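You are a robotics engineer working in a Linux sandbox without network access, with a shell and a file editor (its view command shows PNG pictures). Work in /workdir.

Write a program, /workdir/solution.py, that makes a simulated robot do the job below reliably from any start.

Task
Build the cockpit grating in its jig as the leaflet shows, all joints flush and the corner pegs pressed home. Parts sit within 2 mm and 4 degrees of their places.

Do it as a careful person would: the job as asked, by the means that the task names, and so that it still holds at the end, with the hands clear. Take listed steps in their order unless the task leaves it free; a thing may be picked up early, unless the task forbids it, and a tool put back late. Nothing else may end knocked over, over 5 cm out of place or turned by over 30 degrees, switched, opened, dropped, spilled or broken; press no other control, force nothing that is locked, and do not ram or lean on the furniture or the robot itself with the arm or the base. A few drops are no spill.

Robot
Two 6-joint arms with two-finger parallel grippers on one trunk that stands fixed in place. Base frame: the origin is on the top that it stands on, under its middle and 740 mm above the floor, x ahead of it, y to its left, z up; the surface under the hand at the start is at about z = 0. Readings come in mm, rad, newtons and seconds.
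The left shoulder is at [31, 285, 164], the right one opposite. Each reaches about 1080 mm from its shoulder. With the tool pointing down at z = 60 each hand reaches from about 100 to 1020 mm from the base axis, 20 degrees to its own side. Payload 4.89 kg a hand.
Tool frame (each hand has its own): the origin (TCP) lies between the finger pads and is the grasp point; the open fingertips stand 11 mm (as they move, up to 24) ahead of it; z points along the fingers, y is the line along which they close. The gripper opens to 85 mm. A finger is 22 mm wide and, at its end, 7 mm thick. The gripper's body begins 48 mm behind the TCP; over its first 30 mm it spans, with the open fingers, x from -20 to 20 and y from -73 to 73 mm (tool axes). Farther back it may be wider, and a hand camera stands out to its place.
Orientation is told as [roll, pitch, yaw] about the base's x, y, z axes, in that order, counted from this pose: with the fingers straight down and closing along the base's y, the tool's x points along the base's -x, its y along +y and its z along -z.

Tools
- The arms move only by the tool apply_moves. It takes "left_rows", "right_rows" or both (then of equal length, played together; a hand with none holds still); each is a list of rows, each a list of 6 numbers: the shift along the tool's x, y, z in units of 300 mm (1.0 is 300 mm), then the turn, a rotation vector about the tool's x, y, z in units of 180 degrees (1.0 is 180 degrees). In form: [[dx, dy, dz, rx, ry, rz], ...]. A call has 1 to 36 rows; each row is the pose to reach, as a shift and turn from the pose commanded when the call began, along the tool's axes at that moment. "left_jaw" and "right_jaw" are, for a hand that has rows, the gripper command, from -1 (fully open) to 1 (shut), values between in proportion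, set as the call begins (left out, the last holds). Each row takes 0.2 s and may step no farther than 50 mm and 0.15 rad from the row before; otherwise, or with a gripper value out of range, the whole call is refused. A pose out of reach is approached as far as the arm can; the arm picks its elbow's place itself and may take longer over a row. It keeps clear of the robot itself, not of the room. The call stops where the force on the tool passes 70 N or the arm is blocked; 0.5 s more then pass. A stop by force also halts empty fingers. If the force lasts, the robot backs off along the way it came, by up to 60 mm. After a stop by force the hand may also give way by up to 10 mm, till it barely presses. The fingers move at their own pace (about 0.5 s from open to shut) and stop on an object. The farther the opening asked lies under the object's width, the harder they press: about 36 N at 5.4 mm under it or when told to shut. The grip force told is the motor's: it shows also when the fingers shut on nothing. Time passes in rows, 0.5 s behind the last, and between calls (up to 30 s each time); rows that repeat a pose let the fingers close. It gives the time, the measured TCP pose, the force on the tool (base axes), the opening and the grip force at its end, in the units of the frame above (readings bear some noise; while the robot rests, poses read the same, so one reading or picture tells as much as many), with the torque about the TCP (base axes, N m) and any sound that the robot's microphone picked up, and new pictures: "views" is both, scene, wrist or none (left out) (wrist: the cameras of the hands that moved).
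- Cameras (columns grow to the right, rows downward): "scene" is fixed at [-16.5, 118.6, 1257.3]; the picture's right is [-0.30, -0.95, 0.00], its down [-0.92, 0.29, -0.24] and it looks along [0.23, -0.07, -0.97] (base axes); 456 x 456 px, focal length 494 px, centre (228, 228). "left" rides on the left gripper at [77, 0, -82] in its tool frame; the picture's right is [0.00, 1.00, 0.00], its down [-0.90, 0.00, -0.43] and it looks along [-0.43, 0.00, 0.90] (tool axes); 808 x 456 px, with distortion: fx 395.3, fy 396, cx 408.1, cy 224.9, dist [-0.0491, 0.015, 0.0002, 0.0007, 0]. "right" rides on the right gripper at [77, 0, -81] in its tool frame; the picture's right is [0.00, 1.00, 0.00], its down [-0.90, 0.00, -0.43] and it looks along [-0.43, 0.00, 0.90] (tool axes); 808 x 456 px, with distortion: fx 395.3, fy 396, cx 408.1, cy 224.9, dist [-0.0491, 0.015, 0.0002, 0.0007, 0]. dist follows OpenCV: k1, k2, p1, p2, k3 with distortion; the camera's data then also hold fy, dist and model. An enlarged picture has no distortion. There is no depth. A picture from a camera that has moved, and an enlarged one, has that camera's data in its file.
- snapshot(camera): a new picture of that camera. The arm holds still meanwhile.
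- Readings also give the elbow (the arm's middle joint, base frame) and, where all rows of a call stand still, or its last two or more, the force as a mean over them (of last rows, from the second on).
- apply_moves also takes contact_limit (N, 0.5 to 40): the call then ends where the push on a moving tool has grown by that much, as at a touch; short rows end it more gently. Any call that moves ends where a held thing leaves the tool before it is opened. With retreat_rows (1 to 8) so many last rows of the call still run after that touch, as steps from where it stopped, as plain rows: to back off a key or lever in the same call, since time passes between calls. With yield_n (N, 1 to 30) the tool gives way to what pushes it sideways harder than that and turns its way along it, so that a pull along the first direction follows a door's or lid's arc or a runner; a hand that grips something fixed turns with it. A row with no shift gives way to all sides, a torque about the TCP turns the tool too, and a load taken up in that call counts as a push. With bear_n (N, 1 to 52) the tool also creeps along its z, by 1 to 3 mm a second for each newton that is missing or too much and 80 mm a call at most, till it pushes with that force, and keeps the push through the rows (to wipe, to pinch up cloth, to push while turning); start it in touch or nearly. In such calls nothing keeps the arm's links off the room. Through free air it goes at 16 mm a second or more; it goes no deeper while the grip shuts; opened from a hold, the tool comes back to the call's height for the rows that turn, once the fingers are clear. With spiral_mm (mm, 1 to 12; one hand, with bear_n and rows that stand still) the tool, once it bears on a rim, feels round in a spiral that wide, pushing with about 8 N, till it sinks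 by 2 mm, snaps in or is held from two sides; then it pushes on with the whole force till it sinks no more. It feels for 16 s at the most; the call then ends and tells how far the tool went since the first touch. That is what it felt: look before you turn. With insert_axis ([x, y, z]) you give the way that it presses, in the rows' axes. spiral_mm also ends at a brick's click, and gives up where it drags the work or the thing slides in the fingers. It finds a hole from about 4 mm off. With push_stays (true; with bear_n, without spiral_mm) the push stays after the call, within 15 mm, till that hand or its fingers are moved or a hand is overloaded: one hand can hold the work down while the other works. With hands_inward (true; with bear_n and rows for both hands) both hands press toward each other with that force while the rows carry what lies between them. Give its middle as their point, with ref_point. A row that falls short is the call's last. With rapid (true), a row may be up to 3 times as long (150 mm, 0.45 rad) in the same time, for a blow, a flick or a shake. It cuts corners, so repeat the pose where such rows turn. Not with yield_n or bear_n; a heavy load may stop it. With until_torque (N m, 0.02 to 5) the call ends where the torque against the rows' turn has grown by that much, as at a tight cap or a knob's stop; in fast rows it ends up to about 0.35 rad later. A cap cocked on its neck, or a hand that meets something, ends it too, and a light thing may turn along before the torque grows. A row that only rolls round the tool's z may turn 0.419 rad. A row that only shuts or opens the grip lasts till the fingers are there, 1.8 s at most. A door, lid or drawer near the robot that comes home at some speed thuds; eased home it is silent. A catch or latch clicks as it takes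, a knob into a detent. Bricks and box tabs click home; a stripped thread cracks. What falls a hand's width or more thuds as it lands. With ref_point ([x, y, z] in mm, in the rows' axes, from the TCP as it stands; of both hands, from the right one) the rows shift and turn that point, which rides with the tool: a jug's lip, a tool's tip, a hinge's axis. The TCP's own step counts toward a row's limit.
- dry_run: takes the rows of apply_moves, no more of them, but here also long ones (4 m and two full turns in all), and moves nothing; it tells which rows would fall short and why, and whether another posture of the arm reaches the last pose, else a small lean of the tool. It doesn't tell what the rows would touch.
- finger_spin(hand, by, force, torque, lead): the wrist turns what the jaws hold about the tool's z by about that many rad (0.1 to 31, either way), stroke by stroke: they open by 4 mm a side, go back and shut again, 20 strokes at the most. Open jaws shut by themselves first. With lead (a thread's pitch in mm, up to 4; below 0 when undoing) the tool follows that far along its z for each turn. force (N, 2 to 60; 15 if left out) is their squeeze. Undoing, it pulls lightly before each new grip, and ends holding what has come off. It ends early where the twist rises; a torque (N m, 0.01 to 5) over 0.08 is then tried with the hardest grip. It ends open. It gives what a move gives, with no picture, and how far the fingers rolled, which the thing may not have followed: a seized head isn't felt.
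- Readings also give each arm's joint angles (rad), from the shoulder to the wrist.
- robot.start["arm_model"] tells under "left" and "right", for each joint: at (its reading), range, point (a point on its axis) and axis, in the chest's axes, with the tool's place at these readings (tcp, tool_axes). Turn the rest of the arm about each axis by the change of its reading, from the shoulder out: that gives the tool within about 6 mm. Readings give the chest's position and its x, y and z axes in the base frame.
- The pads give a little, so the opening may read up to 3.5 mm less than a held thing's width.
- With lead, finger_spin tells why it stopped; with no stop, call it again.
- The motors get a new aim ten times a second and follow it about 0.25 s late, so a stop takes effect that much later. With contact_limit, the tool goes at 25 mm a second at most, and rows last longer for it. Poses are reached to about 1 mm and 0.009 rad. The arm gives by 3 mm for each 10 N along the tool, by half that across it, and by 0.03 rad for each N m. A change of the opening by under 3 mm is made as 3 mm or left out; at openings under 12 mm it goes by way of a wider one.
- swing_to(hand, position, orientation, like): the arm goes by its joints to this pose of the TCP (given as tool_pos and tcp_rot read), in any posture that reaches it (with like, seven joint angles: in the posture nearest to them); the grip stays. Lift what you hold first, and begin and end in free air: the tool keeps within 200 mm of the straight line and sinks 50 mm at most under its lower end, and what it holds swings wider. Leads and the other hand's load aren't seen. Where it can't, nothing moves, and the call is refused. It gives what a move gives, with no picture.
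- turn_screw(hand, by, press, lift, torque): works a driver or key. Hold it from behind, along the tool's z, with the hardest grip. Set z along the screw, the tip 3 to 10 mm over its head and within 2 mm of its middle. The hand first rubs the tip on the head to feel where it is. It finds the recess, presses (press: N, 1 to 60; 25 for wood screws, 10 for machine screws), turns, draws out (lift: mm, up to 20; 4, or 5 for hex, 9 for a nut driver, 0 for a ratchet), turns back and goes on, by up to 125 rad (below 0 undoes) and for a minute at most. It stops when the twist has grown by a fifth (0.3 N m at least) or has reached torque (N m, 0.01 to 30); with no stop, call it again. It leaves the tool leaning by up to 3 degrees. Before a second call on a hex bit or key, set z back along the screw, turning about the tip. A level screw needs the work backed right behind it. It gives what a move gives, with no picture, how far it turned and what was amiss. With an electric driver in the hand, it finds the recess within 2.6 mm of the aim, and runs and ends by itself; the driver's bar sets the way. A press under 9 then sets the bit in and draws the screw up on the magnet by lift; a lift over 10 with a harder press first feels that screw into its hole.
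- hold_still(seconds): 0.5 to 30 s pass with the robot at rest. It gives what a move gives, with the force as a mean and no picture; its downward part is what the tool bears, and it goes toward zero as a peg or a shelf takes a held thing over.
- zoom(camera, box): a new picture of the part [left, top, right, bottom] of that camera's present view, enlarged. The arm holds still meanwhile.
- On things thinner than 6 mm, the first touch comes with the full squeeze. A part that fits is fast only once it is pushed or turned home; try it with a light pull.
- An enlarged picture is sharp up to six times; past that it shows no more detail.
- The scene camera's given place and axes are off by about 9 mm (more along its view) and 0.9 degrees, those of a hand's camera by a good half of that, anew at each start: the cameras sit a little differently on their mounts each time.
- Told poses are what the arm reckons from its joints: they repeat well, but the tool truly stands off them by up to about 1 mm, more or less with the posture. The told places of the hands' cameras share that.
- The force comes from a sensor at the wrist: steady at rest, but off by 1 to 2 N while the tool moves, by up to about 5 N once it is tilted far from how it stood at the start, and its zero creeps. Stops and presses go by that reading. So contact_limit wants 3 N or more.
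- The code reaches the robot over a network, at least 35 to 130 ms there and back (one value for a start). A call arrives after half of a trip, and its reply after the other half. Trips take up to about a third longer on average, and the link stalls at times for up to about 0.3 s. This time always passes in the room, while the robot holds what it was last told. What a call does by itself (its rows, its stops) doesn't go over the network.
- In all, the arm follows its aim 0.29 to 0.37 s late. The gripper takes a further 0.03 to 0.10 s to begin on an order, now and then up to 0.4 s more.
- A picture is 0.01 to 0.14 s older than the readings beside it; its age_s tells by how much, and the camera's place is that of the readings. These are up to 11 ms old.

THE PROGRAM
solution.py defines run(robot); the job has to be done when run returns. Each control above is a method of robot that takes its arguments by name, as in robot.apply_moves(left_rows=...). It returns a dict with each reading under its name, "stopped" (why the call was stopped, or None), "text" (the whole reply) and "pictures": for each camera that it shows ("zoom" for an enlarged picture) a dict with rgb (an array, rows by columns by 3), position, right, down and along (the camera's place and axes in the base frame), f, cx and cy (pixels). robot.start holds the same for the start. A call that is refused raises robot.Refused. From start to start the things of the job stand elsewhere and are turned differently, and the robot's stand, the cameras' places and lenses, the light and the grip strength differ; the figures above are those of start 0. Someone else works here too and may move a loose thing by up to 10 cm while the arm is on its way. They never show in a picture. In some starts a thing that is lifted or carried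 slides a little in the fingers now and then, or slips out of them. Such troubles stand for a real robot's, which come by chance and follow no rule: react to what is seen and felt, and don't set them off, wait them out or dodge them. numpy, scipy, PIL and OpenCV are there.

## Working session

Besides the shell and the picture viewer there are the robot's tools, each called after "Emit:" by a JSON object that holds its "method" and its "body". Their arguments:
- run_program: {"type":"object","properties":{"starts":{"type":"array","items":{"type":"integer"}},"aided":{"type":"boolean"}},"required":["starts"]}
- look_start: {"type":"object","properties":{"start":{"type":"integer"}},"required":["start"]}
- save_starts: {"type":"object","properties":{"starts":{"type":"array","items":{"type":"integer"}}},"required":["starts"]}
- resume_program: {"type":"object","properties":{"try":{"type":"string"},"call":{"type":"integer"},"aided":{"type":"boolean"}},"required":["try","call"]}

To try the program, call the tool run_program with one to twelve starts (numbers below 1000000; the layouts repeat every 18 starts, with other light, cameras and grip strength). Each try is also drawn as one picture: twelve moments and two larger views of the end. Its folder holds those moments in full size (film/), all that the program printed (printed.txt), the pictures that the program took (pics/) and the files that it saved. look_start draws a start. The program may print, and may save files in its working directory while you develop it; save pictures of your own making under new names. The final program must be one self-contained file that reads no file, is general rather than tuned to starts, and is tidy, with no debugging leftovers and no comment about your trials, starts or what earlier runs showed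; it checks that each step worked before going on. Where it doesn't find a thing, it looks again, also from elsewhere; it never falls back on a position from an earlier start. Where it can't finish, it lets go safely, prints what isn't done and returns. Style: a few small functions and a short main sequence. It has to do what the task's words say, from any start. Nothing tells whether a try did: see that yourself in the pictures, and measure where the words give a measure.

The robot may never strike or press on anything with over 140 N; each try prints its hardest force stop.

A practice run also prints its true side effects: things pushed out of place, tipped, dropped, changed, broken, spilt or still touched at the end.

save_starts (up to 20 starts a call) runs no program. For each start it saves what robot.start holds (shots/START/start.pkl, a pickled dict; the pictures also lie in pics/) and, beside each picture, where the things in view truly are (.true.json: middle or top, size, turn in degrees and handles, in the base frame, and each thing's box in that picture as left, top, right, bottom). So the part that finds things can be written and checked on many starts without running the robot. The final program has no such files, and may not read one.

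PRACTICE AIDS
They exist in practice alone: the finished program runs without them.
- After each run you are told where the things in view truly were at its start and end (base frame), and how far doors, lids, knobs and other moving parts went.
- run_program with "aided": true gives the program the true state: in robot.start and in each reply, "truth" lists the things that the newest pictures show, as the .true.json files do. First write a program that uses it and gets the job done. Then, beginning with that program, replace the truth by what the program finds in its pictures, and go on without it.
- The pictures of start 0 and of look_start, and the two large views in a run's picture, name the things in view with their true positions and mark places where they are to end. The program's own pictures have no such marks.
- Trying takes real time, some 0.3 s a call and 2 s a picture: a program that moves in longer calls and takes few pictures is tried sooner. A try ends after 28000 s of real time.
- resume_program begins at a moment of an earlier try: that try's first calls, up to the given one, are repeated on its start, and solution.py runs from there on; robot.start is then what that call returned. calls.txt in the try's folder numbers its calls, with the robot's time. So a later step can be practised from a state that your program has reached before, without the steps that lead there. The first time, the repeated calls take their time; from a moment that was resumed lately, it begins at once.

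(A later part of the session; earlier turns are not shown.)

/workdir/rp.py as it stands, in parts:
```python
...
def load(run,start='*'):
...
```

```bash
cd /workdir && cat src/a_head.py src/b_see.py
```

```text
"""Builds the cockpit grating in its jig.

Poses are 4 x 4 matrices in mm. A hand's frame has its origin at the TCP, z up the fingers and
x away from the camera. A part's frame has its origin under its middle and x along it. The jig's
frame lies on the middle of its plate, with x along the long parts.
"""
from collections import namedtuple

import cv2
import numpy as np
from numpy.linalg import inv, norm
from scipy.optimize import least_squares
from scipy.spatial.transform import Rotation


class Trouble(Exception):
    """A step did not work."""


# ---------------------------------------------------------------- geometry

def frame(x=0.0, y=0.0, z=0.0, roll=0.0, pitch=0.0, yaw=0.0):
    pose = np.eye(4)
    pose[:3, :3] = Rotation.from_euler("xyz", [roll, pitch, yaw]).as_matrix()
    pose[:3, 3] = x, y, z
    return pose


def numbers(pose):
    """The arguments of frame() that give this pose."""
    return np.r_[pose[:3, 3], Rotation.from_matrix(pose[:3, :3]).as_euler("xyz")]


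FLIP = frame(yaw=np.pi)


def carry(pose, points):
    return np.asarray(points, float) @ pose[:3, :3].T + pose[:3, 3]


def box(x, y, length, width, low, high, chamfer=0.0):
    """The corners of a box whose top edges are chamfered."""
    return np.array([(x + a * (length / 2 - c), y + b * (width / 2 - c), z)
                     for z, c in ((low, 0), (high - chamfer, 0), (high, chamfer))
                     for a in (-1, 1) for b in (-1, 1)], float)


def long_shape(width):
    teeth = [box(x, 0, 21.4, width, 10, 20, 0.8) for x in range(-100, 101, 40)]
    return [box(0, 0, 278, width, 0, 10)] + teeth


def short_shape(width):
    teeth = [box(x, 0, 21.4, width, 0, 10) for x in range(-60, 61, 40)]
    return [box(0, 0, 198, width, 10, 20)] + teeth


def peg_shape():
    turn = np.linspace(0, 2 * np.pi, 24, endpoint=False)
    return [np.array([(x, r * np.cos(a), 5 + r * np.sin(a))
                      for x, r in ((-16, 4), (-15, 5), (15, 5), (16, 4)) for a in turn])]


# ---------------------------------------------------------------- the kit

Kind = namedtuple("Kind", "name colour length width height shape")
LONG_RAIL = Kind("long frame rail", "mahogany", 278, 28, 20, long_shape(28))
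LONG_BATTEN = Kind("long batten", "teak", 278, 18, 20, long_shape(18))
SHORT_RAIL = Kind("short frame rail", "mahogany", 198, 28, 20, short_shape(28))
SHORT_BATTEN = Kind("short batten", "teak", 198, 18, 20, short_shape(18))
ASH_BATTEN = Kind("ash batten", "ash", 198, 18, 20, short_shape(18))
PEG = Kind("corner peg", "ash", 32, 10, 10, peg_shape())

PLATE_TOP = 15.0
JIG = Kind("jig", "white", 309, 229, 2 * PLATE_TOP,
           [box(a * 100, b * y, 18, size, 0, 6.7, 1.5) for a in (-1, 1) for b in (-1, 1)
            for y, size in ((20, 21.25), (60, 21.25), (105.6, 12.4))]
           + [box(a * 145.6, 0, 12.4, 198, 0, 7, 2) for a in (-1, 1)])

# log(red / green) and log(green / blue), counted from those of the mat
COLOURS = {"mat": (0.0, 0.0), "white": (0.32, -0.20), "ash": (0.41, 0.04),
           "teak": (0.69, 0.37), "mahogany": (0.86, -0.05)}


# ---------------------------------------------------------------- seeing

class View:
    """One picture of a hand's camera, freed of distortion."""

    def __init__(self, arm, picture):
        self.arm, self.hand, self.opening = arm, arm.pose, arm.opening
        self.lens = np.array([[picture["f"], 0, picture["cx"]],
                              [0, picture.get("fy", picture["f"]), picture["cy"]], [0, 0, 1]])
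        rgb = picture["rgb"].astype(np.float32)
        if "dist" in picture:
            rgb = cv2.undistort(rgb, self.lens, np.asarray(picture["dist"], float))
        self.told = frame(*picture["position"])
        axes = np.c_[picture["right"], picture["down"], picture["along"]]
        self.told[:3, :3] = Rotation.from_matrix(axes).as_matrix()
        rgb = cv2.GaussianBlur(rgb, (0, 0), 0.6)
        self.light = rgb.mean(axis=2)
        self.tint = -np.diff(np.log(rgb + 4), axis=2)

    @property
    def camera(self):
        return self.told @ self.arm.mount_error

    def pixels(self, pose, points):
        seen = carry(inv(self.camera) @ pose, points) @ self.lens.T
        return seen[:, :2] / np.maximum(seen[:, 2:], 5)

    def cover(self, pose, shape):
        """The pixels that a shape at this pose covers."""
        mask = np.zeros(self.light.shape, np.uint8)
        for corners in shape:
            hull = cv2.convexHull(np.int32(np.round(self.pixels(pose, corners) * 16)))
            cv2.fillConvexPoly(mask, hull, 1, shift=4)
        return mask > 0

    def clear(self):
        """The pixels that the hand's own fingers leave free."""
        inner, tip = self.opening / 2 - 1.5, -reach_of_tips(self.opening)
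        fingers = [box(0, side * (inner + thick / 2), wide, thick, tip + low, tip + high)
                   for side in (-1, 1)
                   for wide, thick, low, high in ((25, 10, -1, 12), (25, 16, 8, 45), (34, 45, 40, 60))]
        mask = ~self.cover(self.hand, fingers)
        mask[:4] = mask[-4:] = mask[:, :4] = mask[:, -4:] = False
        return mask

    def likeness(self, colour):
        """1 where a pixel has this colour, falling to 0 at any other known one."""
        if colour == "dark":
            return 1 - self.light / np.percentile(self.light, 90)
        own = np.float32(COLOURS[colour])
        off = self.tint - self.arm.mat_tint - own
        others = [np.float32(c) - own for name, c in COLOURS.items() if name != colour]
        return np.clip(1 - np.max([off @ c / (c @ c) for c in others], axis=0), 0, 1)


def sample(image, pixels):
    grid = np.float32(pixels).reshape(len(pixels), -1, 2)
    return cv2.remap(np.float32(image), grid, None, cv2.INTER_LINEAR).reshape(pixels.shape[:-1])


def outline(view, shape, pose, clear):
    """Points on the visible outline of a shape, and its outward normals in the picture."""
    points, normals = [np.zeros((0, 3))], [np.zeros((0, 2))]
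    for corners in shape:
        pixels = view.pixels(pose, corners)
        ring = cv2.convexHull(np.float32(pixels), returnPoints=False).ravel()
        sides = pixels[np.roll(ring, -1)] - pixels[ring]
        counts = np.diff(np.round(np.cumsum(norm(sides, axis=1)) / 3.5), prepend=0)
        for a, b, along, count in zip(ring, np.roll(ring, -1), sides, np.int32(counts.clip(0, 80))):
            if count:
                share = (np.arange(count)[:, None] + 1) / (count + 1)
                points.append(corners[a] + share * (corners[b] - corners[a]))
                normals.append(np.tile([along[1], -along[0]] / norm(along), (count, 1)))
    points, normals = np.concatenate(points), np.concatenate(normals)
    if not len(points):
        return points, normals
    pixels = view.pixels(pose, points)
    keep = sample(clear, pixels) > 0.9
    keep &= sample(view.cover(pose, shape), pixels + 2.5 * normals) < 0.1
    return points[keep], normals[keep]


Edges = namedtuple("Edges", "points normals pixels found")


def find_edges(view, shape, pose, likeness, clear, reach, swell):
    """Where the picture's likeness drops, within reach pixels of the shape's swollen outline."""
    points, normals = outline(view, shape, pose, clear)
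    if not len(points):
        return Edges(points, normals, normals, np.zeros(0, bool))
    pixels, span = view.pixels(pose, points) + swell * normals, max(6, int(reach))
    steps = np.arange(-4 * reach - 2 * span, 4 * reach + 2 * span + 1) / 4
    line = pixels[:, None] + steps[None, :, None] * normals[:, None]
    beside = normals[:, None, ::-1] * [1, -1]
    total = np.cumsum(np.mean([sample(likeness, line + k * beside) for k in (-1, 0, 1)], 0), 1)
    drop = (2 * total[:, span:-span] - total[:, :-2 * span] - total[:, 2 * span:]) / span
    steps = steps[span:-span] + 1 / 8
    drop *= sample(clear, line)[:, span:-span]
    best = np.argmax(drop * (1 - 0.3 * np.abs(steps) / reach), axis=1)
    peak = drop[np.arange(len(best)), best]
    weight = np.clip(drop - 0.5 * peak[:, None], 0, None) + 1e-9
    weight *= np.abs(steps - steps[best, None]) <= span / 4
    shift = weight @ steps / weight.sum(axis=1)
    found = (peak > 0.1) & (np.abs(shift) <= reach)
    return Edges(points, normals, pixels + shift[:, None] * normals, found)


def misfit(view, pose, edges):
    """How far the found edges lie from the outline, in pixels."""
    off = ((view.pixels(pose, edges.points) - edges.pixels) * edges.normals).sum(axis=1)
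    return np.where(edges.found, off, 0)


def fit(view, kind, pose, spread, reaches, colour=None, hidden=False):
    """Moves a pose, by about the spread, till the kind's outline lies on the picture's edges.

    Gives the pose, the outline's points and, for each of them, whether an edge lies there.
    """
    likeness, clear = view.likeness(colour or kind.colour), view.clear() & ~np.bool_(hidden)
    change = np.zeros(7)  # in units of the spread, then the outline's swell in pixels

    def moved(c):
        return pose @ frame(*c[:6] * spread)

    def off(c):
        return misfit(view, moved(c), edges) + c[6] * edges.found

    for reach in reaches:
        edges = find_edges(view, kind.shape, moved(change), likeness, clear, reach, change[6])
        slope = np.array([off(change + 0.01 * d) - off(change) for d in np.eye(7)]).T / 0.01
        for scale in (reach, reach / 3, reach / 5, reach / 5):
            error = off(change)
            weighted = slope.T * 2 / (1 + (error / scale) ** 2)
            change -= np.linalg.solve(weighted @ slope + np.eye(7), weighted @ error + change)
    return moved(change), edges.points, edges.found & (np.abs(off(change)) < 2.2)


def plan_view(views, colour, corner, size, cell):
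    """A map of a colour in the plane z = 0 of the pose corner, from the steepest view of each
    cell; rows run along y. Cells that no view shows are NaN."""
    plan, steepest = np.full(size[::-1], np.nan, np.float32), np.zeros(size[::-1])
    x, y = np.meshgrid(np.arange(size[0]) * cell, np.arange(size[1]) * cell)
    cells = np.c_[x.ravel(), y.ravel(), np.zeros(x.size)]
    for view in views:
        pixels = view.pixels(corner, cells).reshape(*x.shape, 2)
        eye = (inv(corner) @ view.camera)[:3, 3]
        steep = eye[2] / np.hypot(np.hypot(x - eye[0], y - eye[1]), eye[2])
        better = (sample(view.clear(), pixels) > 0.9) & (steep > np.maximum(steepest, 0.6))
        plan[better] = sample(view.likeness(colour), pixels)[better]
        steepest[better] = steep[better]
    return plan


def search(views, kind, centre, half):
    """Likely poses of things of a kind within half (x, y) of a centre, the best first."""
    cell = 1.0 if kind is PEG else 2.0
    corner = frame(centre[0] - half[0], centre[1] - half[1], kind.height / 2)
    size = int(2 * half[0] / cell), int(2 * half[1] / cell)
    mask = np.float32(plan_view(views, kind.colour, corner, size, cell) > 0.5)
    count, labels, stats, _ = cv2.connectedComponentsWithStats(np.uint8(mask))
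    found = []
    for left, top, wide, high, area in stats[1:]:
        if area * cell ** 2 > 0.6 * kind.length * kind.width:
            middle = np.array([left + wide / 2, top + high / 2])
            found += [(score, corner @ frame(*place * cell, -kind.height / 2, yaw=yaw))
                      for score, place, yaw in bars(mask, middle, np.hypot(wide, high), kind, cell)]
    poses = []
    for score, pose in sorted(found, key=lambda f: -f[0]):
        offsets = [np.abs((inv(other) @ pose)[:2, 3]) for other in poses]
        if not any(x < kind.length / 2 and y < kind.width for x, y in offsets):
            poses.append(pose)
    return poses


def bars(mask, middle, extent, kind, cell):
    """Rectangles of a kind's size that a mask fills and does not run past: score, place, yaw."""
    def mean(image, length, width):
        return cv2.blur(image, (int(length / cell) | 1, int(width / cell) | 1))

    margin = 3 + kind.height / 5
    side = int(extent + 4 * margin / cell)
    ends, sides = (int((size / 2 + margin + 2) / cell) for size in (kind.length, kind.width))
    for yaw in np.radians(np.arange(-90, 90, 10 if kind is PEG else 2)):
        turn = frame(yaw=yaw)[:2, :2]
        warp = np.c_[turn, middle - turn @ [side / 2, side / 2]]
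        turned = cv2.warpAffine(mask, warp, (side, side), flags=cv2.WARP_INVERSE_MAP | 1)
        across, along = mean(turned, 5, kind.width), mean(turned, kind.length, 5)
        score = (mean(turned, kind.length, kind.width)
                 - 0.5 * np.maximum(np.roll(across, ends, 1), np.roll(across, -ends, 1))
                 - 0.3 * (np.roll(along, sides, 0) + np.roll(along, -sides, 0)))
        if score.max() > 0.62:
            score = mean(score, 5, 5)
            peaks = (score > 0.6) & (score == cv2.dilate(score, np.ones((9, 9))))
            for row, column in np.argwhere(peaks):
                yield score[row, column], warp @ [column, row, 1], yaw


ON_THE_MAT = np.array([4, 4, 1.5, 0, 0, 0.06])


def agrees(kind, points, on_edge):
    """Whether an outline lies on edges: both its sides, and the one or two ends in view."""
    at_end = np.abs(points[:, 0]) > kind.length / 2 - 0.01 - (kind is PEG)
    ends = [on_edge[at_end & (points[:, 0] * sign > 0)] for sign in (-1, 1)]
    sides = [on_edge[~at_end & (points[:, 1] * sign > 0)] for sign in (-1, 1)]
    shares = [end.mean() for end in ends if len(end)]
    return bool(shares) and min(shares) >= 0.5 and all(len(s) and s.mean() > 0.5 for s in sides)


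def things(views, kind, centre, half):
    """The poses of the things of a kind that the views show lying within half of a centre."""
    poses = []
    for guess in search(views, kind, centre, half):
        near = sorted(views, key=lambda v: norm((v.camera - guess)[:2, 3]))[:3]
        view = max(near, key=lambda v: len(outline(v, kind.shape, guess, v.clear())[0]))
        pose, points, on_edge = fit(view, kind, guess, ON_THE_MAT, (6, 4, 2))
        if agrees(kind, points, on_edge):
            poses.append(frame(z=guess[2, 3] - pose[2, 3]) @ pose)
    return poses
```

```bash
cd /workdir && cat src/c_arm.py src/d_set.py
```

```text
# ---------------------------------------------------------------- moving

DOWN = 0.44  # the hand's pitch at which its camera looks straight down
TCP = np.zeros(3)
CAMERA = np.array([-77.0, 0.0, 82.0])
WRIST_OFFSET = 133.0  # how far the wrist stands beside the plane of the arm
WIDE = 85.0


def reach_of_tips(opening):
    """How far the fingertips stand ahead of the TCP."""
    return float(np.interp(opening, [0, 20, 30, 40, 60, 85], [24.1, 24.1, 23.6, 22.6, 19, 10.8]))


def above(pose, height):
    return frame(z=height) @ pose


def camera_at(x, y, z, pitch=DOWN, yaw=0.0):
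    """The pose of a hand whose camera is at this place."""
    return frame(x, y, z, 0, pitch, yaw) @ frame(*-CAMERA)


class Arm:
    def __init__(self, robot, name):
        self.robot, self.name = robot, name
        self.base = np.array(robot.start["arm_model"][name]["point"][0][:2])
        self.side = np.sign(self.base[1])
        self.read(robot.start)
        self.aim, self.parking = self.pose, camera_at(330, self.side * 680, 400)
        self.mount_error, self.mat_tint, self.jig = np.eye(4), None, None

    def read(self, reply):
        self.pose = frame(*reply[self.name + "_tool_pos"], *reply[self.name + "_tcp_rot"])
        self.opening = reply[self.name + "_grip_width"]
        self.force = np.array(reply[self.name + "_contact_force"])  #D

    def unwound(self, pose):
        """A pose's numbers, with the yaw counted within the range of the wrist."""
        *rest, yaw = numbers(pose)
        x, y = pose[:2, 3] - self.base
        heading = np.arctan2(y, x) + self.side * np.arcsin(min(1, WRIST_OFFSET / np.hypot(x, y)))
        return np.r_[rest, heading + (yaw - heading + np.pi) % (2 * np.pi) - np.pi]

    def path(self, goals, pivot, step, turn):
        """Poses a row apart, from the present aim through the goals. The pivot, a point in the
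        hand's frame, goes straight."""
        knots = [np.r_[carry(pose, pivot), self.unwound(pose)[3:]] for pose in (self.aim, *goals)]
        poses = []
        for here, goal in zip(knots, knots[1:]):
            count = int(max(norm((goal - here)[:3]) / step, norm((goal - here)[3:]) / turn)) + 1
            poses += [frame(*p) @ inv(frame(*pivot)) for p in np.linspace(here, goal, count + 1)[1:]]
        return poses

    def rows(self, poses):
        """The poses as rows: shifts and turns from the present aim, along the tool's axes."""
        rows = [np.zeros(6)]
        for step in inv(self.aim) @ poses:
            turn = Rotation.from_matrix(step[:3, :3]).as_rotvec() / np.pi
            if norm(turn - rows[-1][3:]) > 1:  # past half a turn
                turn *= 1 - 2 / norm(turn)
            rows.append(np.r_[step[:3, 3] / 300, turn])
        return {self.name + "_rows": (np.array(rows[1:]) * [-1, 1, -1, -1, 1, -1]).tolist()}

    def reaches(self, *goals, pivot=TCP):
        """Whether the arm could go through these goals."""
        try:
            reply = self.robot.dry_run(**self.rows(self.path(goals, pivot, 400, 0.8)))
        except self.robot.Refused as refusal:
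            P("refused", refusal)  #D
            return False
        if "every row is in reach" not in reply["text"]: P("  dry", self.name, reply["text"][27:150])  #D
        return "every row is in reach" in reply["text"]

    def play(self, poses, **options):
        """One call of rows. Gives why it was stopped, or None."""
        reply = self.robot.apply_moves(**self.rows(poses), **options)
        self.read(reply)
        self.text = reply["text"]  #D
        lag = numbers(inv(poses[-1]) @ self.pose)
        self.aim = poses[-1] @ frame(*lag / 4) if norm(lag) < 2.5 else self.pose
        if reply["stopped"]:
            self.aim = self.pose
        return reply["stopped"]

    def go(self, *goals, pivot=TCP, step=45, opening=None):
        """Goes through the goals in free air, and sets the fingers as it begins."""
        goals = goals or [self.aim]
        jaw = {} if opening is None else {self.name + "_jaw": max(-1.0, 1 - opening / 42.6)}
        poses = self.path(goals, pivot, step, 0.11) + [goals[-1]] * 2
        for first in range(0, len(poses), 24):
            leg = poses[first:first + 24]
            stopped = self.play(leg, **jaw)
            if not stopped and 2.5 < norm((self.pose - leg[-1])[:3, 3]) < 15:
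                stopped = self.play(leg[-1:] * 3)
            if stopped or norm((self.pose - leg[-1])[:3, 3]) > 5:
                raise Trouble(f"the {self.name} arm was held up: {stopped or 'out of reach'}")

    def trim(self, goal):
        """Goes to a goal as closely as the arm's steps allow."""
        self.go(goal)
        for _ in range(3):
            off = self.unwound(goal) - self.unwound(self.pose)
            off *= np.abs(off) > [0.6, 0.6, 0.7, 0.006, 0.006, 0.005]
            if not off.any():
                break
            self.go(frame(*numbers(self.aim) + off))

    def sink(self, depth, force=5):
        """Goes straight down till it touches. Gives whether it did."""
        poses = self.path([above(self.aim, -depth)], TCP, max(4, depth / 30), 0.11)
        return bool(self.play(poses + poses[-1:] * 2, contact_limit=force))

    def bear(self, force, rows=10, **options):
        """Presses straight down with this force."""
        down = self.aim[2, :3] * [1, -1, 1]
        return self.play([self.aim] * rows, bear_n=force, insert_axis=down.tolist(), **options)

    def look(self, *goals, **options):
        if goals:
            self.go(*goals, **options)
        return View(self, self.robot.snapshot(camera=self.name)["pictures"][self.name])

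    def aloft(self, pose=None):
        """A pose, or the present one, raised to where the hand travels clear of everything."""
        pose = self.aim if pose is None else pose
        return above(pose, max(0, 200 - pose[2, 3]))

    def park(self):
        if norm(self.aim - self.parking) > 5:
            self.go(self.aloft(), self.parking, opening=WIDE)

# ---------------------------------------------------------------- getting to know the bench

def survey(arms):
    """Pictures of the whole bench. Both arms end parked."""
    views = []
    for arm in arms:
        for x, y, pitch in ((450, 200, 0.15), (290, 200, DOWN), (290, 600, DOWN), (450, 600, 0.15)):
            views.append(arm.look(camera_at(x, arm.side * y, 430, pitch), opening=WIDE))
        arm.park()
    return views


def mat_tint(views):
    """The commonest tint among the greenish ones."""
    tints = np.concatenate([view.tint[::4, ::4][view.light[::4, ::4] > 40] for view in views])
    return np.median(tints[(tints[:, 0] < np.percentile(tints[:, 0], 40)) & (tints[:, 1] > 0)], 0)


def upright(jig):
    """The jig's pose with its x toward the robot's left."""
    return jig if jig[1, 0] > 0 else jig @ FLIP


def calibrate(arm, guess):
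    """Finds the jig, and how the camera truly sits on the hand, from views all round."""
    x, y = guess[:2, 3]
    views = [arm.look(camera_at(x + 30, y, 340))]
    for pose in search(views, JIG, (x, y), (230, 230))[:1]:
        guess = upright(pose) @ frame(z=PLATE_TOP)
    spread = np.array([5, 5, 5, 0.01, 0.01, 0.02])
    sights = []
    for yaw, pitch, back, z in ((None, 0, 0, 0), (1.57, 0.1, 100, 260), (0, -0.3, 210, 200),
                                (-1.57, 0.1, 100, 260)):
        if yaw is not None:
            views.append(arm.look(camera_at(x - back * np.cos(yaw), y - back * np.sin(yaw), z,
                                            pitch, yaw)))
        view = views[-1]
        pose, _, on_edge = fit(view, JIG, guess, spread, (14, 10, 6, 3, 2, 2), "dark")
        if on_edge.sum() > 60 and on_edge.mean() > 0.6:
            sights.append((view.told, inv(view.camera) @ pose))
            guess = guess if len(sights) > 1 else pose
    if len(sights) < 3:
        raise Trouble("the jig is not seen well enough")

    def poses(v):
        return frame(*v[:6]), frame(*v[6:9], yaw=v[9])

    def disagreement(v):
        error, jig = poses(v)
        offs = [numbers(inv(jig) @ told @ error @ seen) for told, seen in sights]
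        return np.r_[(np.array(offs) * [1, 1, 1, 150, 150, 300]).ravel(), v[8] - PLATE_TOP]

    result = least_squares(disagreement, np.r_[np.zeros(6), numbers(guess)[[0, 1, 2, 5]]])
    P('cal', arm.name, len(sights), result.x[:3].round(1), result.x[6:].round(2), np.abs(result.fun).max().round(2))  #D
    if np.abs(result.fun).max() > 1.5:
        raise Trouble("the views of the jig do not agree")
    arm.mount_error, arm.jig = poses(result.x)
```

```bash
cd /workdir && cat src/e_bar.py src/f_job.py src/dev.py src/x_res.py; cat rp.py cal.py tr.py
```

```text
# ---------------------------------------------------------------- taking a part

CARRY_HEIGHT = 50.0  # of a carried part's underside
PEG_PITCH = -0.38  # a lying peg is taken aslant, so that the hand can stand it up
IN_THE_HAND = np.array([5, 1.5, 1, 0.005, 0.03, 0.008])

Plan = namedtuple("Plan", "arm part held slot")


def holds(kind):
    """Poses of a part in the hand, the best first. One of its ends is in the camera's view."""
    tips = reach_of_tips(kind.width)
    if kind is PEG:
        return [frame(-11, 0, -tips, pitch=-PEG_PITCH) @ frame(kind.length / 2 + 2, 0, -0.7)]
    depth = 15 if kind.length > 200 else 6
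    return [frame(kind.length / 2 - end, 0, depth - kind.height - tips)
            for end in (68, 39, kind.length - 38, 13)]


def settings(arm, kind, place):
    """The poses in which a part can sit at its place in the jig."""
    slot = arm.jig @ place
    if kind is not PEG:
        return [slot, slot @ FLIP]
    outward = np.arctan2(*(slot[:2, 3] - arm.base)[::-1])
    yaws = [yaw for yaw in np.radians([90, -90, 120, -120]) if np.cos(yaw - outward) > -0.3]
    return [frame(*above(slot, 2)[:3, 3], 0, np.pi / 2, yaw) @ frame(-kind.length / 2, 0, -kind.height / 2)
            for yaw in yaws]


def route(plan):
    """The hand's poses that carry the part from where it lies to over its place. It turns only
    abreast of the jig, midway between the robot and the leaflet."""
    lifted = above(plan.part, max(10, CARRY_HEIGHT - plan.part[2, 3]))
    over = above(plan.slot, CARRY_HEIGHT - PLATE_TOP)
    abreast = [frame(x=plan.arm.jig[0, 3] - pose[0, 3]) @ pose for pose in (lifted, over)]
    return [pose @ inv(plan.held) for pose in (lifted, *abreast, over)]


def crowding(view, kind, part, held):
    """The share of the fingers' landing places in which a view shows no bare mat."""
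    spots = np.array([(x - held[0, 3], side * (kind.width / 2 + y), kind.height / 2)
                      for x in range(-12, 13, 4) for y in range(3, 14, 2) for side in (-1, 1)])
    taken = (view.likeness("mat") < 0.5) & ~view.cover(part, kind.shape) & view.clear()
    return sample(taken, view.pixels(part, spots)).mean()


def use(arms, arm):
    """Gives an arm the bench to itself."""
    for other in arms:
        if other is not arm:
            other.park()
    return arm


def choose(arms, view, kind, part, place, shunned):
    """The best plan within reach. It grips away from the shunned spots, where that failed."""
    def cost(plan):
        grip, seat = (plan.arm.unwound(pose @ inv(plan.held)) for pose in (plan.part, plan.slot))
        return (20 * crowding(view, kind, plan.part, plan.held) + abs(plan.held[0, 3]) / 40
                + (plan.arm is not view.arm) / 2 + abs(grip[5]) / 10 + abs(grip[5] - seat[5]) / 15
                + 3 * sum(norm(grip[:2] - spot) < 6 for spot in shunned))

    plans = [Plan(arm, pose, held, slot) for arm in arms for pose in (part, part @ FLIP)
             for held in holds(kind) for slot in settings(arm, kind, place)]
    for plan in sorted(plans, key=cost):
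        arm, grip = use(arms, plan.arm), plan.part @ inv(plan.held)
        if arm.reaches(arm.aloft(), arm.aloft(grip), grip, *route(plan), plan.slot @ inv(plan.held),
                       pivot=plan.held[:3, 3]):
            P(" plan", arm.name, plan.part, plan.held[0, 3], "crowd", crowding(view, kind, plan.part, plan.held), "slot yaw", numbers(plan.slot @ inv(plan.held))[5])  #D
            return plan
    raise Trouble("neither arm reaches it")


def take(plan, kind):
    """Grips the part. Gives the plan with the part's pose and hold as they came out."""
    arm, grip = plan.arm, plan.part @ inv(plan.held)
    view = arm.look(arm.aloft(), arm.aloft(grip), above(grip, 45), opening=kind.width + 8)
    part, points, on_edge = fit(view, kind, plan.part, ON_THE_MAT, (12, 6, 3, 2))
    P(" hover", inv(plan.part) @ part, on_edge.mean())  #D
    if not agrees(kind, points, on_edge):
        raise Trouble("it is no longer where it was seen")
    part[2, 3] = plan.part[2, 3]
    grip = part @ inv(plan.held)
    arm.trim(above(grip, 18 if kind.length > 200 else 11))
    t = arm.sink(arm.pose[2, 3] - grip[2, 3], 6)
    held = inv(arm.pose) @ part
    P(" sunk", t, inv(plan.held) @ held)  #D
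    if arm.pose[2, 3] - grip[2, 3] > (10 if kind.length > 200 else 2):
        raise Trouble("the fingers find no room beside it")
    arm.go(opening=0)
    arm.go()
    P(" grip", arm.opening, arm.force)  #D
    if not kind.width - 3.5 < arm.opening < kind.width + 1.2:
        raise Trouble("the fingers did not close on it")
    held = frame(held[0, 3], 0, held[2, 3], pitch=numbers(held)[4])
    return plan._replace(part=arm.pose @ held, held=held)


def bring(plan, kind):
    """Carries the part to just over its place. Gives the hand's pose that would seat it."""
    arm = plan.arm
    near = above(plan.slot, 28 if kind is PEG else 24)
    if kind.length == 198:
        near = near @ frame(x=-12)
    view = arm.look(*route(plan), near @ inv(plan.held), pivot=plan.held[:3, 3], step=35)
    part, points, on_edge = fit(view, kind, arm.pose @ plan.held, IN_THE_HAND,
                                (8, 5, 3, 2) if kind is PEG else (30, 12, 5, 3, 2))
    held = inv(arm.pose) @ part
    P(" inhand", inv(plan.held) @ held, on_edge.mean(), agrees(kind, points, on_edge), arm.opening, view.no)  #D
    return plan.slot @ inv(held)


# ---------------------------------------------------------------- building

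def lay(plan, kind):
    """Sets a bar into its slot and lets it go."""
    arm, seat = plan.arm, bring(plan, kind)
    arm.go(above(seat, 24))
    arm.trim(above(seat, 13 if kind.length < 200 else 10))
    P(" above", inv(seat) @ arm.pose)  #D
    t = arm.sink(14)
    P(" laid", t, inv(seat) @ arm.pose, arm.force)  #D
    arm.go(opening=kind.width + 7)
    arm.go(above(arm.aim, 35))


def stick(plan, kind):
    """Starts a peg in its hole and lets it go."""
    arm, seat = plan.arm, bring(plan, kind)
    seat = frame(*OFF.pop(0)) @ seat  #D
    arm.trim(above(seat, 21))
    P(" above", arm.pose[:3, 3] - seat[:3, 3])  #D
    for k in range(2):  #D
        t = arm.bear(12)
        P(" stuck", t, arm.pose[:3, 3] - seat[:3, 3], arm.force)  #D
    arm.look()  #D
    arm.go(opening=kind.width + 10)
    arm.go(above(arm.aim, 45))


def press(arm, kind, place):
    """Presses a part home with the shut fingers."""
    yaw = numbers(arm.aim)[5]
    for x in ((0,) if kind is PEG else (20, -100, 100) if kind.length > 200 else (0, -75, 75)):
        spot = (arm.jig @ place @ frame(x, 0, 34 if kind is PEG else 20))[:3, 3]
        top = frame(*spot, yaw=yaw) @ frame(z=reach_of_tips(0))
        arm.go(above(top, 18), opening=0)
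        arm.sink(24, 4 if kind is PEG else 8)
        P(" press", x, arm.pose[2, 3] - top[2, 3])  #D
        if abs(arm.pose[2, 3] - top[2, 3]) > (7 if kind is PEG else 2): arm.go(above(top, 18)); raise Trouble("not flush")  #D
        if kind is PEG:
            arm.bear(32); P("  peg", arm.pose[2, 3] - top[2, 3], arm.force, "snap" in arm.text)  #D
        arm.go(above(top, 18))


def look_at(arm, x, y):
    """A view of a spot on the bench, from as nearly above it as the arm can get."""
    for out in (20, 80, 140, 200, 260):
        camera = min(x + out, 560)
        pose = camera_at(camera, y, 400, DOWN + np.arctan2(camera - x - 20, 400))
        if arm.reaches(arm.aloft(), pose):
            return arm.look(arm.aloft(), pose, opening=WIDE)
    raise Trouble("the hand can't get over it")


def sight(arms, kind, hint):
    """Looks from above for the part of a kind that lies nearest to a hint."""
    x, y = hint[:2, 3]
    view = look_at(use(arms, min(arms, key=lambda a: norm(a.base - [x, y]))), x, y)
    found = things([view], kind, (x, y), (260, 260))
    if not found:
        raise Trouble("it is not where it was seen")
    return view, min(found, key=lambda pose: norm((pose - hint)[:2, 3]))


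OFF = [(0, 0)] * 99  #D
ACROSS = np.pi / 2
STEPS = ([(LONG_RAIL, frame(0, y)) for y in (-85, 85)]
         + [(LONG_BATTEN, frame(0, y)) for y in (-40, 0, 40)]
         + [(SHORT_RAIL, frame(x, yaw=ACROSS)) for x in (125, -125)]
         + [(SHORT_BATTEN, frame(x, yaw=ACROSS)) for x in (80, 0, -80)]
         + [(ASH_BATTEN, frame(x, yaw=ACROSS)) for x in (40, -40)]
         + [(PEG, frame(x, y)) for x in (125, -125) for y in (-85, 85)])


def run(robot):
    arms = [Arm(robot, "left"), Arm(robot, "right")]
    for arm in arms:
        arm.go(frame(min(arm.pose[0, 3], 500), arm.side * max(arm.side * arm.pose[1, 3], 100), 330))
    arms[1].park()
    views = survey(arms)
    for arm in arms:
        arm.mat_tint = mat_tint([v for v in views if v.arm is arm])
    jigs = search(views, JIG, (380, 0), (300, 600))
    for arm in arms:
        calibrate(use(arms, arm), upright(jigs[0]) @ frame(z=PLATE_TOP))
    hints = {}
    for kind, place in STEPS:
        if kind.name not in hints:
            hints[kind.name] = things(views, kind, (360, 0), (400, 950))
        P(kind.name, place, len(hints[kind.name]))  #D
        hint = hints[kind.name].pop(0)
        for attempt in range(4):
            plan = None
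            try:
                view, hint = sight(arms, kind, hint)
                plan = take(choose(arms, view, kind, hint, place, []), kind)
                (stick if kind is PEG else lay)(plan, kind)
                press(plan.arm, kind, place)
                break
            except Trouble as trouble:
                P("TROUBLE", trouble, plan and plan.arm.pose @ plan.held, plan and plan.arm.opening, plan and plan.arm.text[:12], len(LOG))  #D
                print(kind.name, trouble)
                if plan:
                    hint = plan.arm.pose @ plan.held
                    plan.arm.look()
        else:
            return
    plan.arm.look(plan.arm.aloft(), camera_at(*plan.arm.jig[:2, 3] + [30, 0], 300), opening=WIDE)

import pickle as _pk, time as _tm
np.set_printoptions(suppress=True, precision=3, linewidth=170)
LOG = []
_OUT = open('dbg.txt', 'w')
def P(*a):
    print(*[(numbers(x) * [1, 1, 1, 57.3, 57.3, 57.3]).round(1) if isinstance(x, np.ndarray) and x.shape == (4, 4)
            else round(float(x), 2) if isinstance(x, (float, np.floating)) else x for x in a], file=_OUT, flush=True)
_vi = View.__init__
def _init(self, arm, picture):
    _vi(self, arm, picture)
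    import sys
    self.no = len(LOG)
    who = [sys._getframe(k).f_code.co_name for k in (2, 3)]
    LOG.append(dict(pic=picture, name=arm.name, hand=arm.pose, opening=arm.opening, who=who, arm=arm,
                    jig=arm.jig, err=arm.mount_error))
View.__init__ = _init
_run = run
def run(robot):
    t = _tm.time()
    try:
        _run(robot)
    finally:
        for e in LOG:
            a = e.pop('arm'); e.update(mount_error=a.mount_error, mat_tint=a.mat_tint, jig=a.jig, base=a.base)
        _pk.dump(LOG, open('log.pkl', 'wb'))
        print('real', round(_tm.time() - t), 'pics', len(LOG))

def mk(robot, cal):
    robot.start.setdefault("arm_model", {"left": {"point": [[60., 420., 0]]}, "right": {"point": [[60., -420., 0]]}})
    arms = [Arm(robot, "left"), Arm(robot, "right")]
    for a in arms:
        a.mount_error, a.mat_tint, a.jig = (np.array(x) for x in cal[a.name])
    return arms
import pickle, glob, types, numpy as np, cv2, sys
from PIL import Image
exec(''.join(open(f).read() for f in sorted(glob.glob('/workdir/src/[a-m]_*.py'))))
np.set_printoptions(suppress=True, precision=3, linewidth=170)
def load(run,start='*'):
    d=glob.glob(f'/workdir/runs/{run:03d}_start{start}')[0]
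    L=pickle.load(open(d+'/log.pkl','rb')); arms={}; V=[]
    for e in L:
        a=arms.setdefault(e['name'],types.SimpleNamespace(name=e['name'],mount_error=e['mount_error'],mat_tint=e['mat_tint'],jig=e['jig'],base=e['base']))
        a.pose,a.opening=e['hand'],e['opening']
        v=View(a,e['pic']); v.who=e['who']; v.e=e
        p=e['pic']; v.rgb=cv2.undistort(p['rgb'],v.lens,np.asarray(p['dist'],float)) if 'dist' in p else p['rgb']; V.append(v)
    return V
def draw(v,fits=(),mask=True):
    im=v.rgb.copy()
    if mask:
        c,_=cv2.findContours(np.uint8(v.clear()),cv2.RETR_LIST,cv2.CHAIN_APPROX_NONE); cv2.drawContours(im,c,-1,(0,120,255),1)
    for pose,pts,ok in fits:
        if len(pts):
            for u,o in zip(v.pixels(pose,pts),ok): cv2.circle(im,(int(u[0]*16),int(u[1]*16)),14,(0,255,0) if o else (255,0,255),-1,cv2.LINE_AA,4)
    return im
def mont(ims,name='tmp/a.png',c=2,s=1):
    ims=[cv2.resize(i if i.ndim==3 else np.dstack([i]*3),None,fx=s,fy=s,interpolation=cv2.INTER_AREA) for i in ims]
    h=max(i.shape[0] for i in ims); w=max(i.shape[1] for i in ims)
    W=Image.new('RGB',(w*c,h*((len(ims)+c-1)//c)))
    for k,im in enumerate(ims): W.paste(Image.fromarray(np.uint8(np.clip(im,0,255))),(w*(k%c),h*(k//c)))
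    W.save(name)
import pickle,glob,sys
L=pickle.load(open(glob.glob(f'/workdir/runs/{int(sys.argv[1]):03d}_*')[0]+'/log.pkl','rb'))
print('CAL =',{e['name']:(e['mount_error'].tolist(),e['mat_tint'].tolist(),e['jig'].tolist()) for e in L})
from rp import *
import re,json
K={'long frame rail':LONG_RAIL,'long batten':LONG_BATTEN,'short frame rail':SHORT_RAIL,'short batten':SHORT_BATTEN,'ash batten':ASH_BATTEN,'corner peg':PEG}
def truth(s):
    T={}
    for f in glob.glob(f'shots/{s}/pics/*.true.json'):
        J=json.load(open(f)); J=J if isinstance(J,list) else J.get('things',J)
        for x in J:
            if x['name'] in K: T[(x['name'],*x['centre'])]=(K[x['name']],frame(*x['centre'][:2],0,yaw=np.radians(x['yaw']+90*(x['name']=='corner peg'))))
    return list(T.values())
if __name__=='__main__':
  for run,s in [(17,0),(9,14)]+[(20,k) for k in range(1,7)]:
    V=load(run,s)[:8]
    for nm in ('left','right'):
        W=[v for v in V if v.arm.name==nm]; out={}
        for k,p in truth(s):
            if k is PEG: continue
            for v in W:
                m=cv2.erode(np.uint8(v.cover(p,[box(0,0,k.length-30,4,19,20)])&v.clear()),np.ones((1,1)))>0
                if m.sum()>100: out.setdefault(k.colour,[]).append(np.r_[np.median(v.tint[m],0)-v.arm.mat_tint,np.median(v.light[m])/100])
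        v=W[0]
        print(s,nm[0],np.round(v.arm.mat_tint,2),{c:np.median(o,0).round(2).tolist() for c,o in sorted(out.items())})
```

```bash
cd /workdir && ls runs | tail -12; ls runs/020_start2; cat runs/020_start2/dbg.txt | cut -c1-220
```

```text
014_start0
015_start0
016_start0
017_start0
018_start0
019_start0
020_start1
020_start2
020_start3
020_start4
020_start5
020_start6
calls.txt
dbg.txt
film
film.png
log.pkl
pics
printed.txt
solution.py
cal left 4 [0.8 3.3 3.3] [394.4   50.41  14.92   1.57] 0.24
cal right 4 [-3.7  3.1 12.1] [394.42  50.05  14.95   1.57] 0.51
long frame rail [  0. -85.   0.   0.   0.   0.] 2
 plan left [373.1 340.    0.    0.    0.   -2.8] 71.0 crowd 0.0 slot yaw -1.57
 hover [ 0.5 -0.2  0.8  0.   0.  -0.1] 0.99
 sunk False [ 0.8 -0.3 -0.2  0.1  0.1 -0.2]
 grip 28.0 [ 0.8 -0.4  0.3]
 inhand [ 0.4 -0.6  0.6 -0.   0.2 -0.3] 0.99 True 28.0 18
 above [ 0.6 -0.1  9.6  0.2 -0.  -0.1]
 laid True [ 0.4  0.1  1.1  0.2 -0.  -0.1] [ 0.5 -0.2  0.8]
 press 20 -0.22
 press -100 -0.52
 press 100 -0.02
long frame rail [ 0. 85.  0.  0.  0.  0.] 1
 plan left [360.1 269.1   0.    0.    0.    0.1] 71.0 crowd 0.0 slot yaw 1.57
 hover [ 0.7  0.1  0.7  0.   0.  -0. ] 0.99
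 sunk False [-0.   0.4 -0.2  0.2 -0.   0.1]
 grip 28.0 [-0.1 -0.1  1.5]
TROUBLE the left arm was held up: stopped in row 10 (left hand): the held thing left the tool; the commanded pose is now the measured one [394.6 178.9  49.8   0.2  -0.1  37.3] 0.0 time: 130.9
 21
TROUBLE it is not where it was seen None None None 23
TROUBLE it is not where it was seen None None None 24
TROUBLE it is not where it was seen None None None 25
```

View /workdir/start0/pics/000_scene.png

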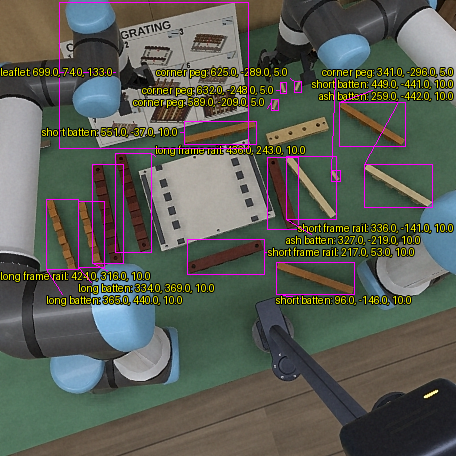

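```bash
cd /workdir && for s in 1 4 6; do echo == $s; grep -n -A1 -B4 "TROUBLE" runs/020_start$s/dbg.txt | cut -c1-200 | head -70; done; tail -5 runs/020_start1/dbg.txt
```

```text
== 1
114- press 75 -0.12
115-ash batten [40.  0.  0.  0.  0. 90.] 2
116- plan right [ 329.4 -203.6    0.     0.     0.    -0.1] 31.0 crowd 0.0 slot yaw -0.0
117- hover [ 1.4  0.3 -2.8  0.   0.  -0.1] 0.36
118:TROUBLE it is no longer where it was seen None None None 48
119- plan right [ 329.4 -203.5    0.     0.     0.    -0.1] 31.0 crowd 0.0 slot yaw -0.0
120- hover [ 1.3  0.2 -2.1  0.   0.  -0. ] 0.56
121:TROUBLE it is no longer where it was seen None None None 50
122- plan right [ 329.5 -203.7    0.     0.     0.    -0.1] 31.0 crowd 0.0 slot yaw -0.0
123- hover [ 1.3  0.6 -2.4  0.   0.  -0. ] 0.48
124:TROUBLE it is no longer where it was seen None None None 52
125- plan right [ 329.6 -203.6    0.     0.     0.    -0. ] 31.0 crowd 0.0 slot yaw -0.0
126- hover [ 1.2  0.4 -2.7  0.   0.  -0.1] 0.36
127:TROUBLE it is no longer where it was seen None None None 54
== 4
2-cal right 4 [ 3.3  1.5 -6.4] [ 395.17 -148.88   14.68    1.57] 0.48
3-long frame rail [  0. -85.   0.   0.   0.   0.] 2
4- plan left [381.5  59.3   0.    0.    0.    8.8] 71.0 crowd 0.0 slot yaw 1.57
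5- hover [-0.  -0.3 -0.   0.   0.  -0.6] 0.04
6:TROUBLE it is no longer where it was seen None None None 18
7- plan left [442.8  48.6   0.    0.    0.    5.1] 71.0 crowd 0.0 slot yaw 1.57
--
69- press 0 -0.98
70- press -75 -0.98
71- press 75 -0.68
72-short frame rail [-125.    0.    0.    0.    0.   90.] 1
73:TROUBLE it is not where it was seen None None None 37
74:TROUBLE it is not where it was seen None None None 38
75:TROUBLE it is not where it was seen None None None 39
76:TROUBLE it is not where it was seen None None None 40
== 6
4- plan left [376.5 165.8   0.    0.    0.   -4.1] 71.0 crowd 0.0 slot yaw -1.57
5- hover [ 0.5  0.2  0.3  0.   0.  -0. ] 1.0
6- sunk False [-0.   0.2 -0.2  0.1  0.  -0.2]
7- grip 28.0 [-0.5 -0.5 -0.1]
8:TROUBLE the left arm was held up: stopped in row 4 (left hand): the held thing left the tool; the commanded pose is now the measured one [395.  154.7  49.9  -0.1  -0.1  -8.1] 0.0 time: 87.5
9-l 18
--
78- press 75 -0.48
79-short frame rail [-125.    0.    0.    0.    0.   90.] 1
80- plan right [ 308.1 -235.8    0.     0.     0.    -1. ] 31.0 crowd 0.0 slot yaw -0.0
81- hover [-0.  -1.2 -0.   0.   0.  -1.5] 0.07
82:TROUBLE it is no longer where it was seen None None None 39
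83- plan right [ 272.3 -259.7    0.     0.     0.   178.3] 31.0 crowd 0.01 slot yaw 3.14
--
162-corner peg [125.  85.   0.   0.   0.   0.] 2
163- plan right [ 438.6 -232.6    0.     0.     0.   -37.4] 5.46 crowd 0.0 slot yaw 1.57
164- hover [ 0.6 -0.1 -0.9  0.   0.  -1.5] 1.0
165- sunk True [-0.5 -0.1 -4.3 -0.1  0.   0.1]
166:TROUBLE the fingers find no room beside it None None None 63
167- plan right [ 438.6 -232.7    0.     0.     0.   -36.6] 5.46 crowd 0.0 slot yaw 1.57
168- hover [ 0.6 -0.2 -0.8  0.   0.  -2.6] 1.0
169- sunk False [-0.5  0.8 -1.1  0.1  0.1  0.1]
170- grip 9.9 [-1.3 -0.6  0.7]
171:TROUBLE the right arm was held up: stopped in row 4 (right hand): the held thing left the tool; the commanded pose is now the measured one [ 412.4 -232.6   49.5    0.1   -0.1  -39.3] 0.0 time: 710
172- 65
 hover [ 1.3  0.6 -2.4  0.   0.  -0. ] 0.48
TROUBLE it is no longer where it was seen None None None 52
 plan right [ 329.6 -203.6    0.     0.     0.    -0. ] 31.0 crowd 0.0 slot yaw -0.0
 hover [ 1.2  0.4 -2.7  0.   0.  -0.1] 0.36
TROUBLE it is no longer where it was seen None None None 54
```

```bash
cd /workdir && cat > tmp/lay.py <<'E'
from tr import *
import matplotlib
E
python3 tmp/lay.py 2>&1 | tail -1; ls shots/0/pics; python3 -c "
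import json
J=json.load(open('/workdir/shots/0/pics/000_scene.true.json'));print(type(J)); 
for x in (J if isinstance(J,list) else J['things']): print(x)" | cut -c1-250 | head -30; python3 -c "import mujoco" ; python3 -c "import pybullet"
```

```text
ModuleNotFoundError: No module named 'matplotlib'
000_left.json
000_left.png
000_left.true.json
000_right.json
000_right.png
000_right.true.json
000_scene.json
000_scene.png
000_scene.true.json
<class 'dict'>
{'name': 'long frame rail', 'centre': [436.0, 243.0, 10.0], 'size': [278.0, 28.0, 20.0], 'yaw': -1.0, 'tilt': 0, 'foot_top_z': [0.0, 20.0], 'box': [115, 153, 151, 252]}
{'name': 'long frame rail', 'centre': [424.0, 316.0, 10.0], 'size': [278.0, 28.0, 20.0], 'yaw': 177.0, 'tilt': 0, 'foot_top_z': [0.0, 20.0], 'box': [92, 164, 123, 263]}
{'name': 'long batten', 'centre': [334.0, 369.0, 10.0], 'size': [278.0, 18.0, 20.0], 'yaw': 2.0, 'tilt': 0, 'foot_top_z': [0.0, 20.0], 'box': [78, 201, 104, 267]}
{'name': 'long batten', 'centre': [365.0, 440.0, 10.0], 'size': [278.0, 18.0, 20.0], 'yaw': 5.0, 'tilt': 0, 'foot_top_z': [0.0, 20.0], 'box': [46, 199, 78, 269]}
{'name': 'short frame rail', 'centre': [217.0, 53.0, 10.0], 'size': [198.0, 28.0, 20.0], 'yaw': -89.0, 'tilt': 0, 'foot_top_z': [0.0, 20.0], 'box': [187, 239, 264, 274]}
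{'name': 'short frame rail', 'centre': [336.0, -141.0, 10.0], 'size': [198.0, 28.0, 20.0], 'yaw': -3.0, 'tilt': 0, 'foot_top_z': [0.0, 20.0], 'box': [267, 157, 298, 229]}
{'name': 'short batten', 'centre': [551.0, -37.0, 10.0], 'size': [198.0, 18.0, 20.0], 'yaw': 87.0, 'tilt': 0, 'foot_top_z': [0.0, 20.0], 'box': [184, 121, 256, 144]}
{'name': 'ash batten', 'centre': [327.0, -219.0, 10.0], 'size': [198.0, 18.0, 20.0], 'yaw': 17.0, 'tilt': 0, 'foot_top_z': [0.0, 20.0], 'box': [286, 156, 336, 219]}
{'name': 'short batten', 'centre': [96.0, -146.0, 10.0], 'size': [198.0, 18.0, 20.0], 'yaw': 53.0, 'tilt': 0, 'foot_top_z': [0.0, 20.0], 'box': [276, 262, 354, 294]}
{'name': 'ash batten', 'centre': [259.0, -442.0, 10.0], 'size': [198.0, 18.0, 20.0], 'yaw': 39.0, 'tilt': 0, 'foot_top_z': [0.0, 20.0], 'box': [364, 164, 432, 207]}
{'name': 'short batten', 'centre': [449.0, -441.0, 10.0], 'size': [198.0, 18.0, 20.0], 'yaw': 37.0, 'tilt': 0, 'foot_top_z': [0.0, 20.0], 'box': [339, 102, 405, 146]}
{'name': 'corner peg', 'centre': [341.0, -296.0, 5.0], 'size': [10.0, 10.0, 32.0], 'yaw': 104.0, 'tilt': 90, 'foot_top_z': [0.0, 10.0], 'box': [331, 170, 340, 181]}
{'name': 'corner peg', 'centre': [589.0, -209.0, 5.0], 'size': [10.0, 10.0, 32.0], 'yaw': 51.0, 'tilt': 90, 'foot_top_z': [0.0, 10.0], 'box': [271, 99, 278, 110]}
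{'name': 'corner peg', 'centre': [632.0, -248.0, 5.0], 'size': [10.0, 10.0, 32.0], 'yaw': -88.0, 'tilt': 90, 'foot_top_z': [0.0, 10.0], 'box': [280, 82, 286, 93]}
{'name': 'corner peg', 'centre': [625.0, -289.0, 5.0], 'size': [10.0, 10.0, 32.0], 'yaw': -132.0, 'tilt': 90, 'foot_top_z': [0.0, 10.0], 'box': [294, 81, 301, 92]}
{'name': 'leaflet', 'centre': [699.0, 74.0, 133.0], 'size': [420.0, 193.0, 265.0], 'yaw': -93.0, 'tilt': 0, 'foot_top_z': [0.0, 265.0], 'box': [59, 2, 248, 148]}Traceback (most recent call last):
  File "<string>", line 1, in <module>
    import pybullet
ModuleNotFoundError: No module named 'pybullet'
```

```bash
cd /workdir && sed -n 36,62p runs/017_start0/calls.txt | cut -c1-110
```

```text
36 67.2 s snapshot
37 71.4 s apply_moves
38 71.6 s snapshot
39 76.7 s apply_moves
40 76.8 s dry_run
41 80.0 s apply_moves
42 80.1 s snapshot
43 80.5 s dry_run
44 83.9 s apply_moves
45 84.0 s snapshot
46 85.4 s apply_moves
47 87.5 s apply_moves
48 89.0 s apply_moves
49 90.4 s apply_moves
50 95.8 s apply_moves
51 95.9 s snapshot
52 97.3 s apply_moves
53 98.6 s apply_moves
54 100.2 s apply_moves
55 101.7 s apply_moves
56 103.1 s apply_moves
57 104.6 s apply_moves
58 106.8 s apply_moves
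59 108.1 s apply_moves
60 109.8 s apply_moves
61 112.1 s apply_moves
62 113.4 s apply_moves
```

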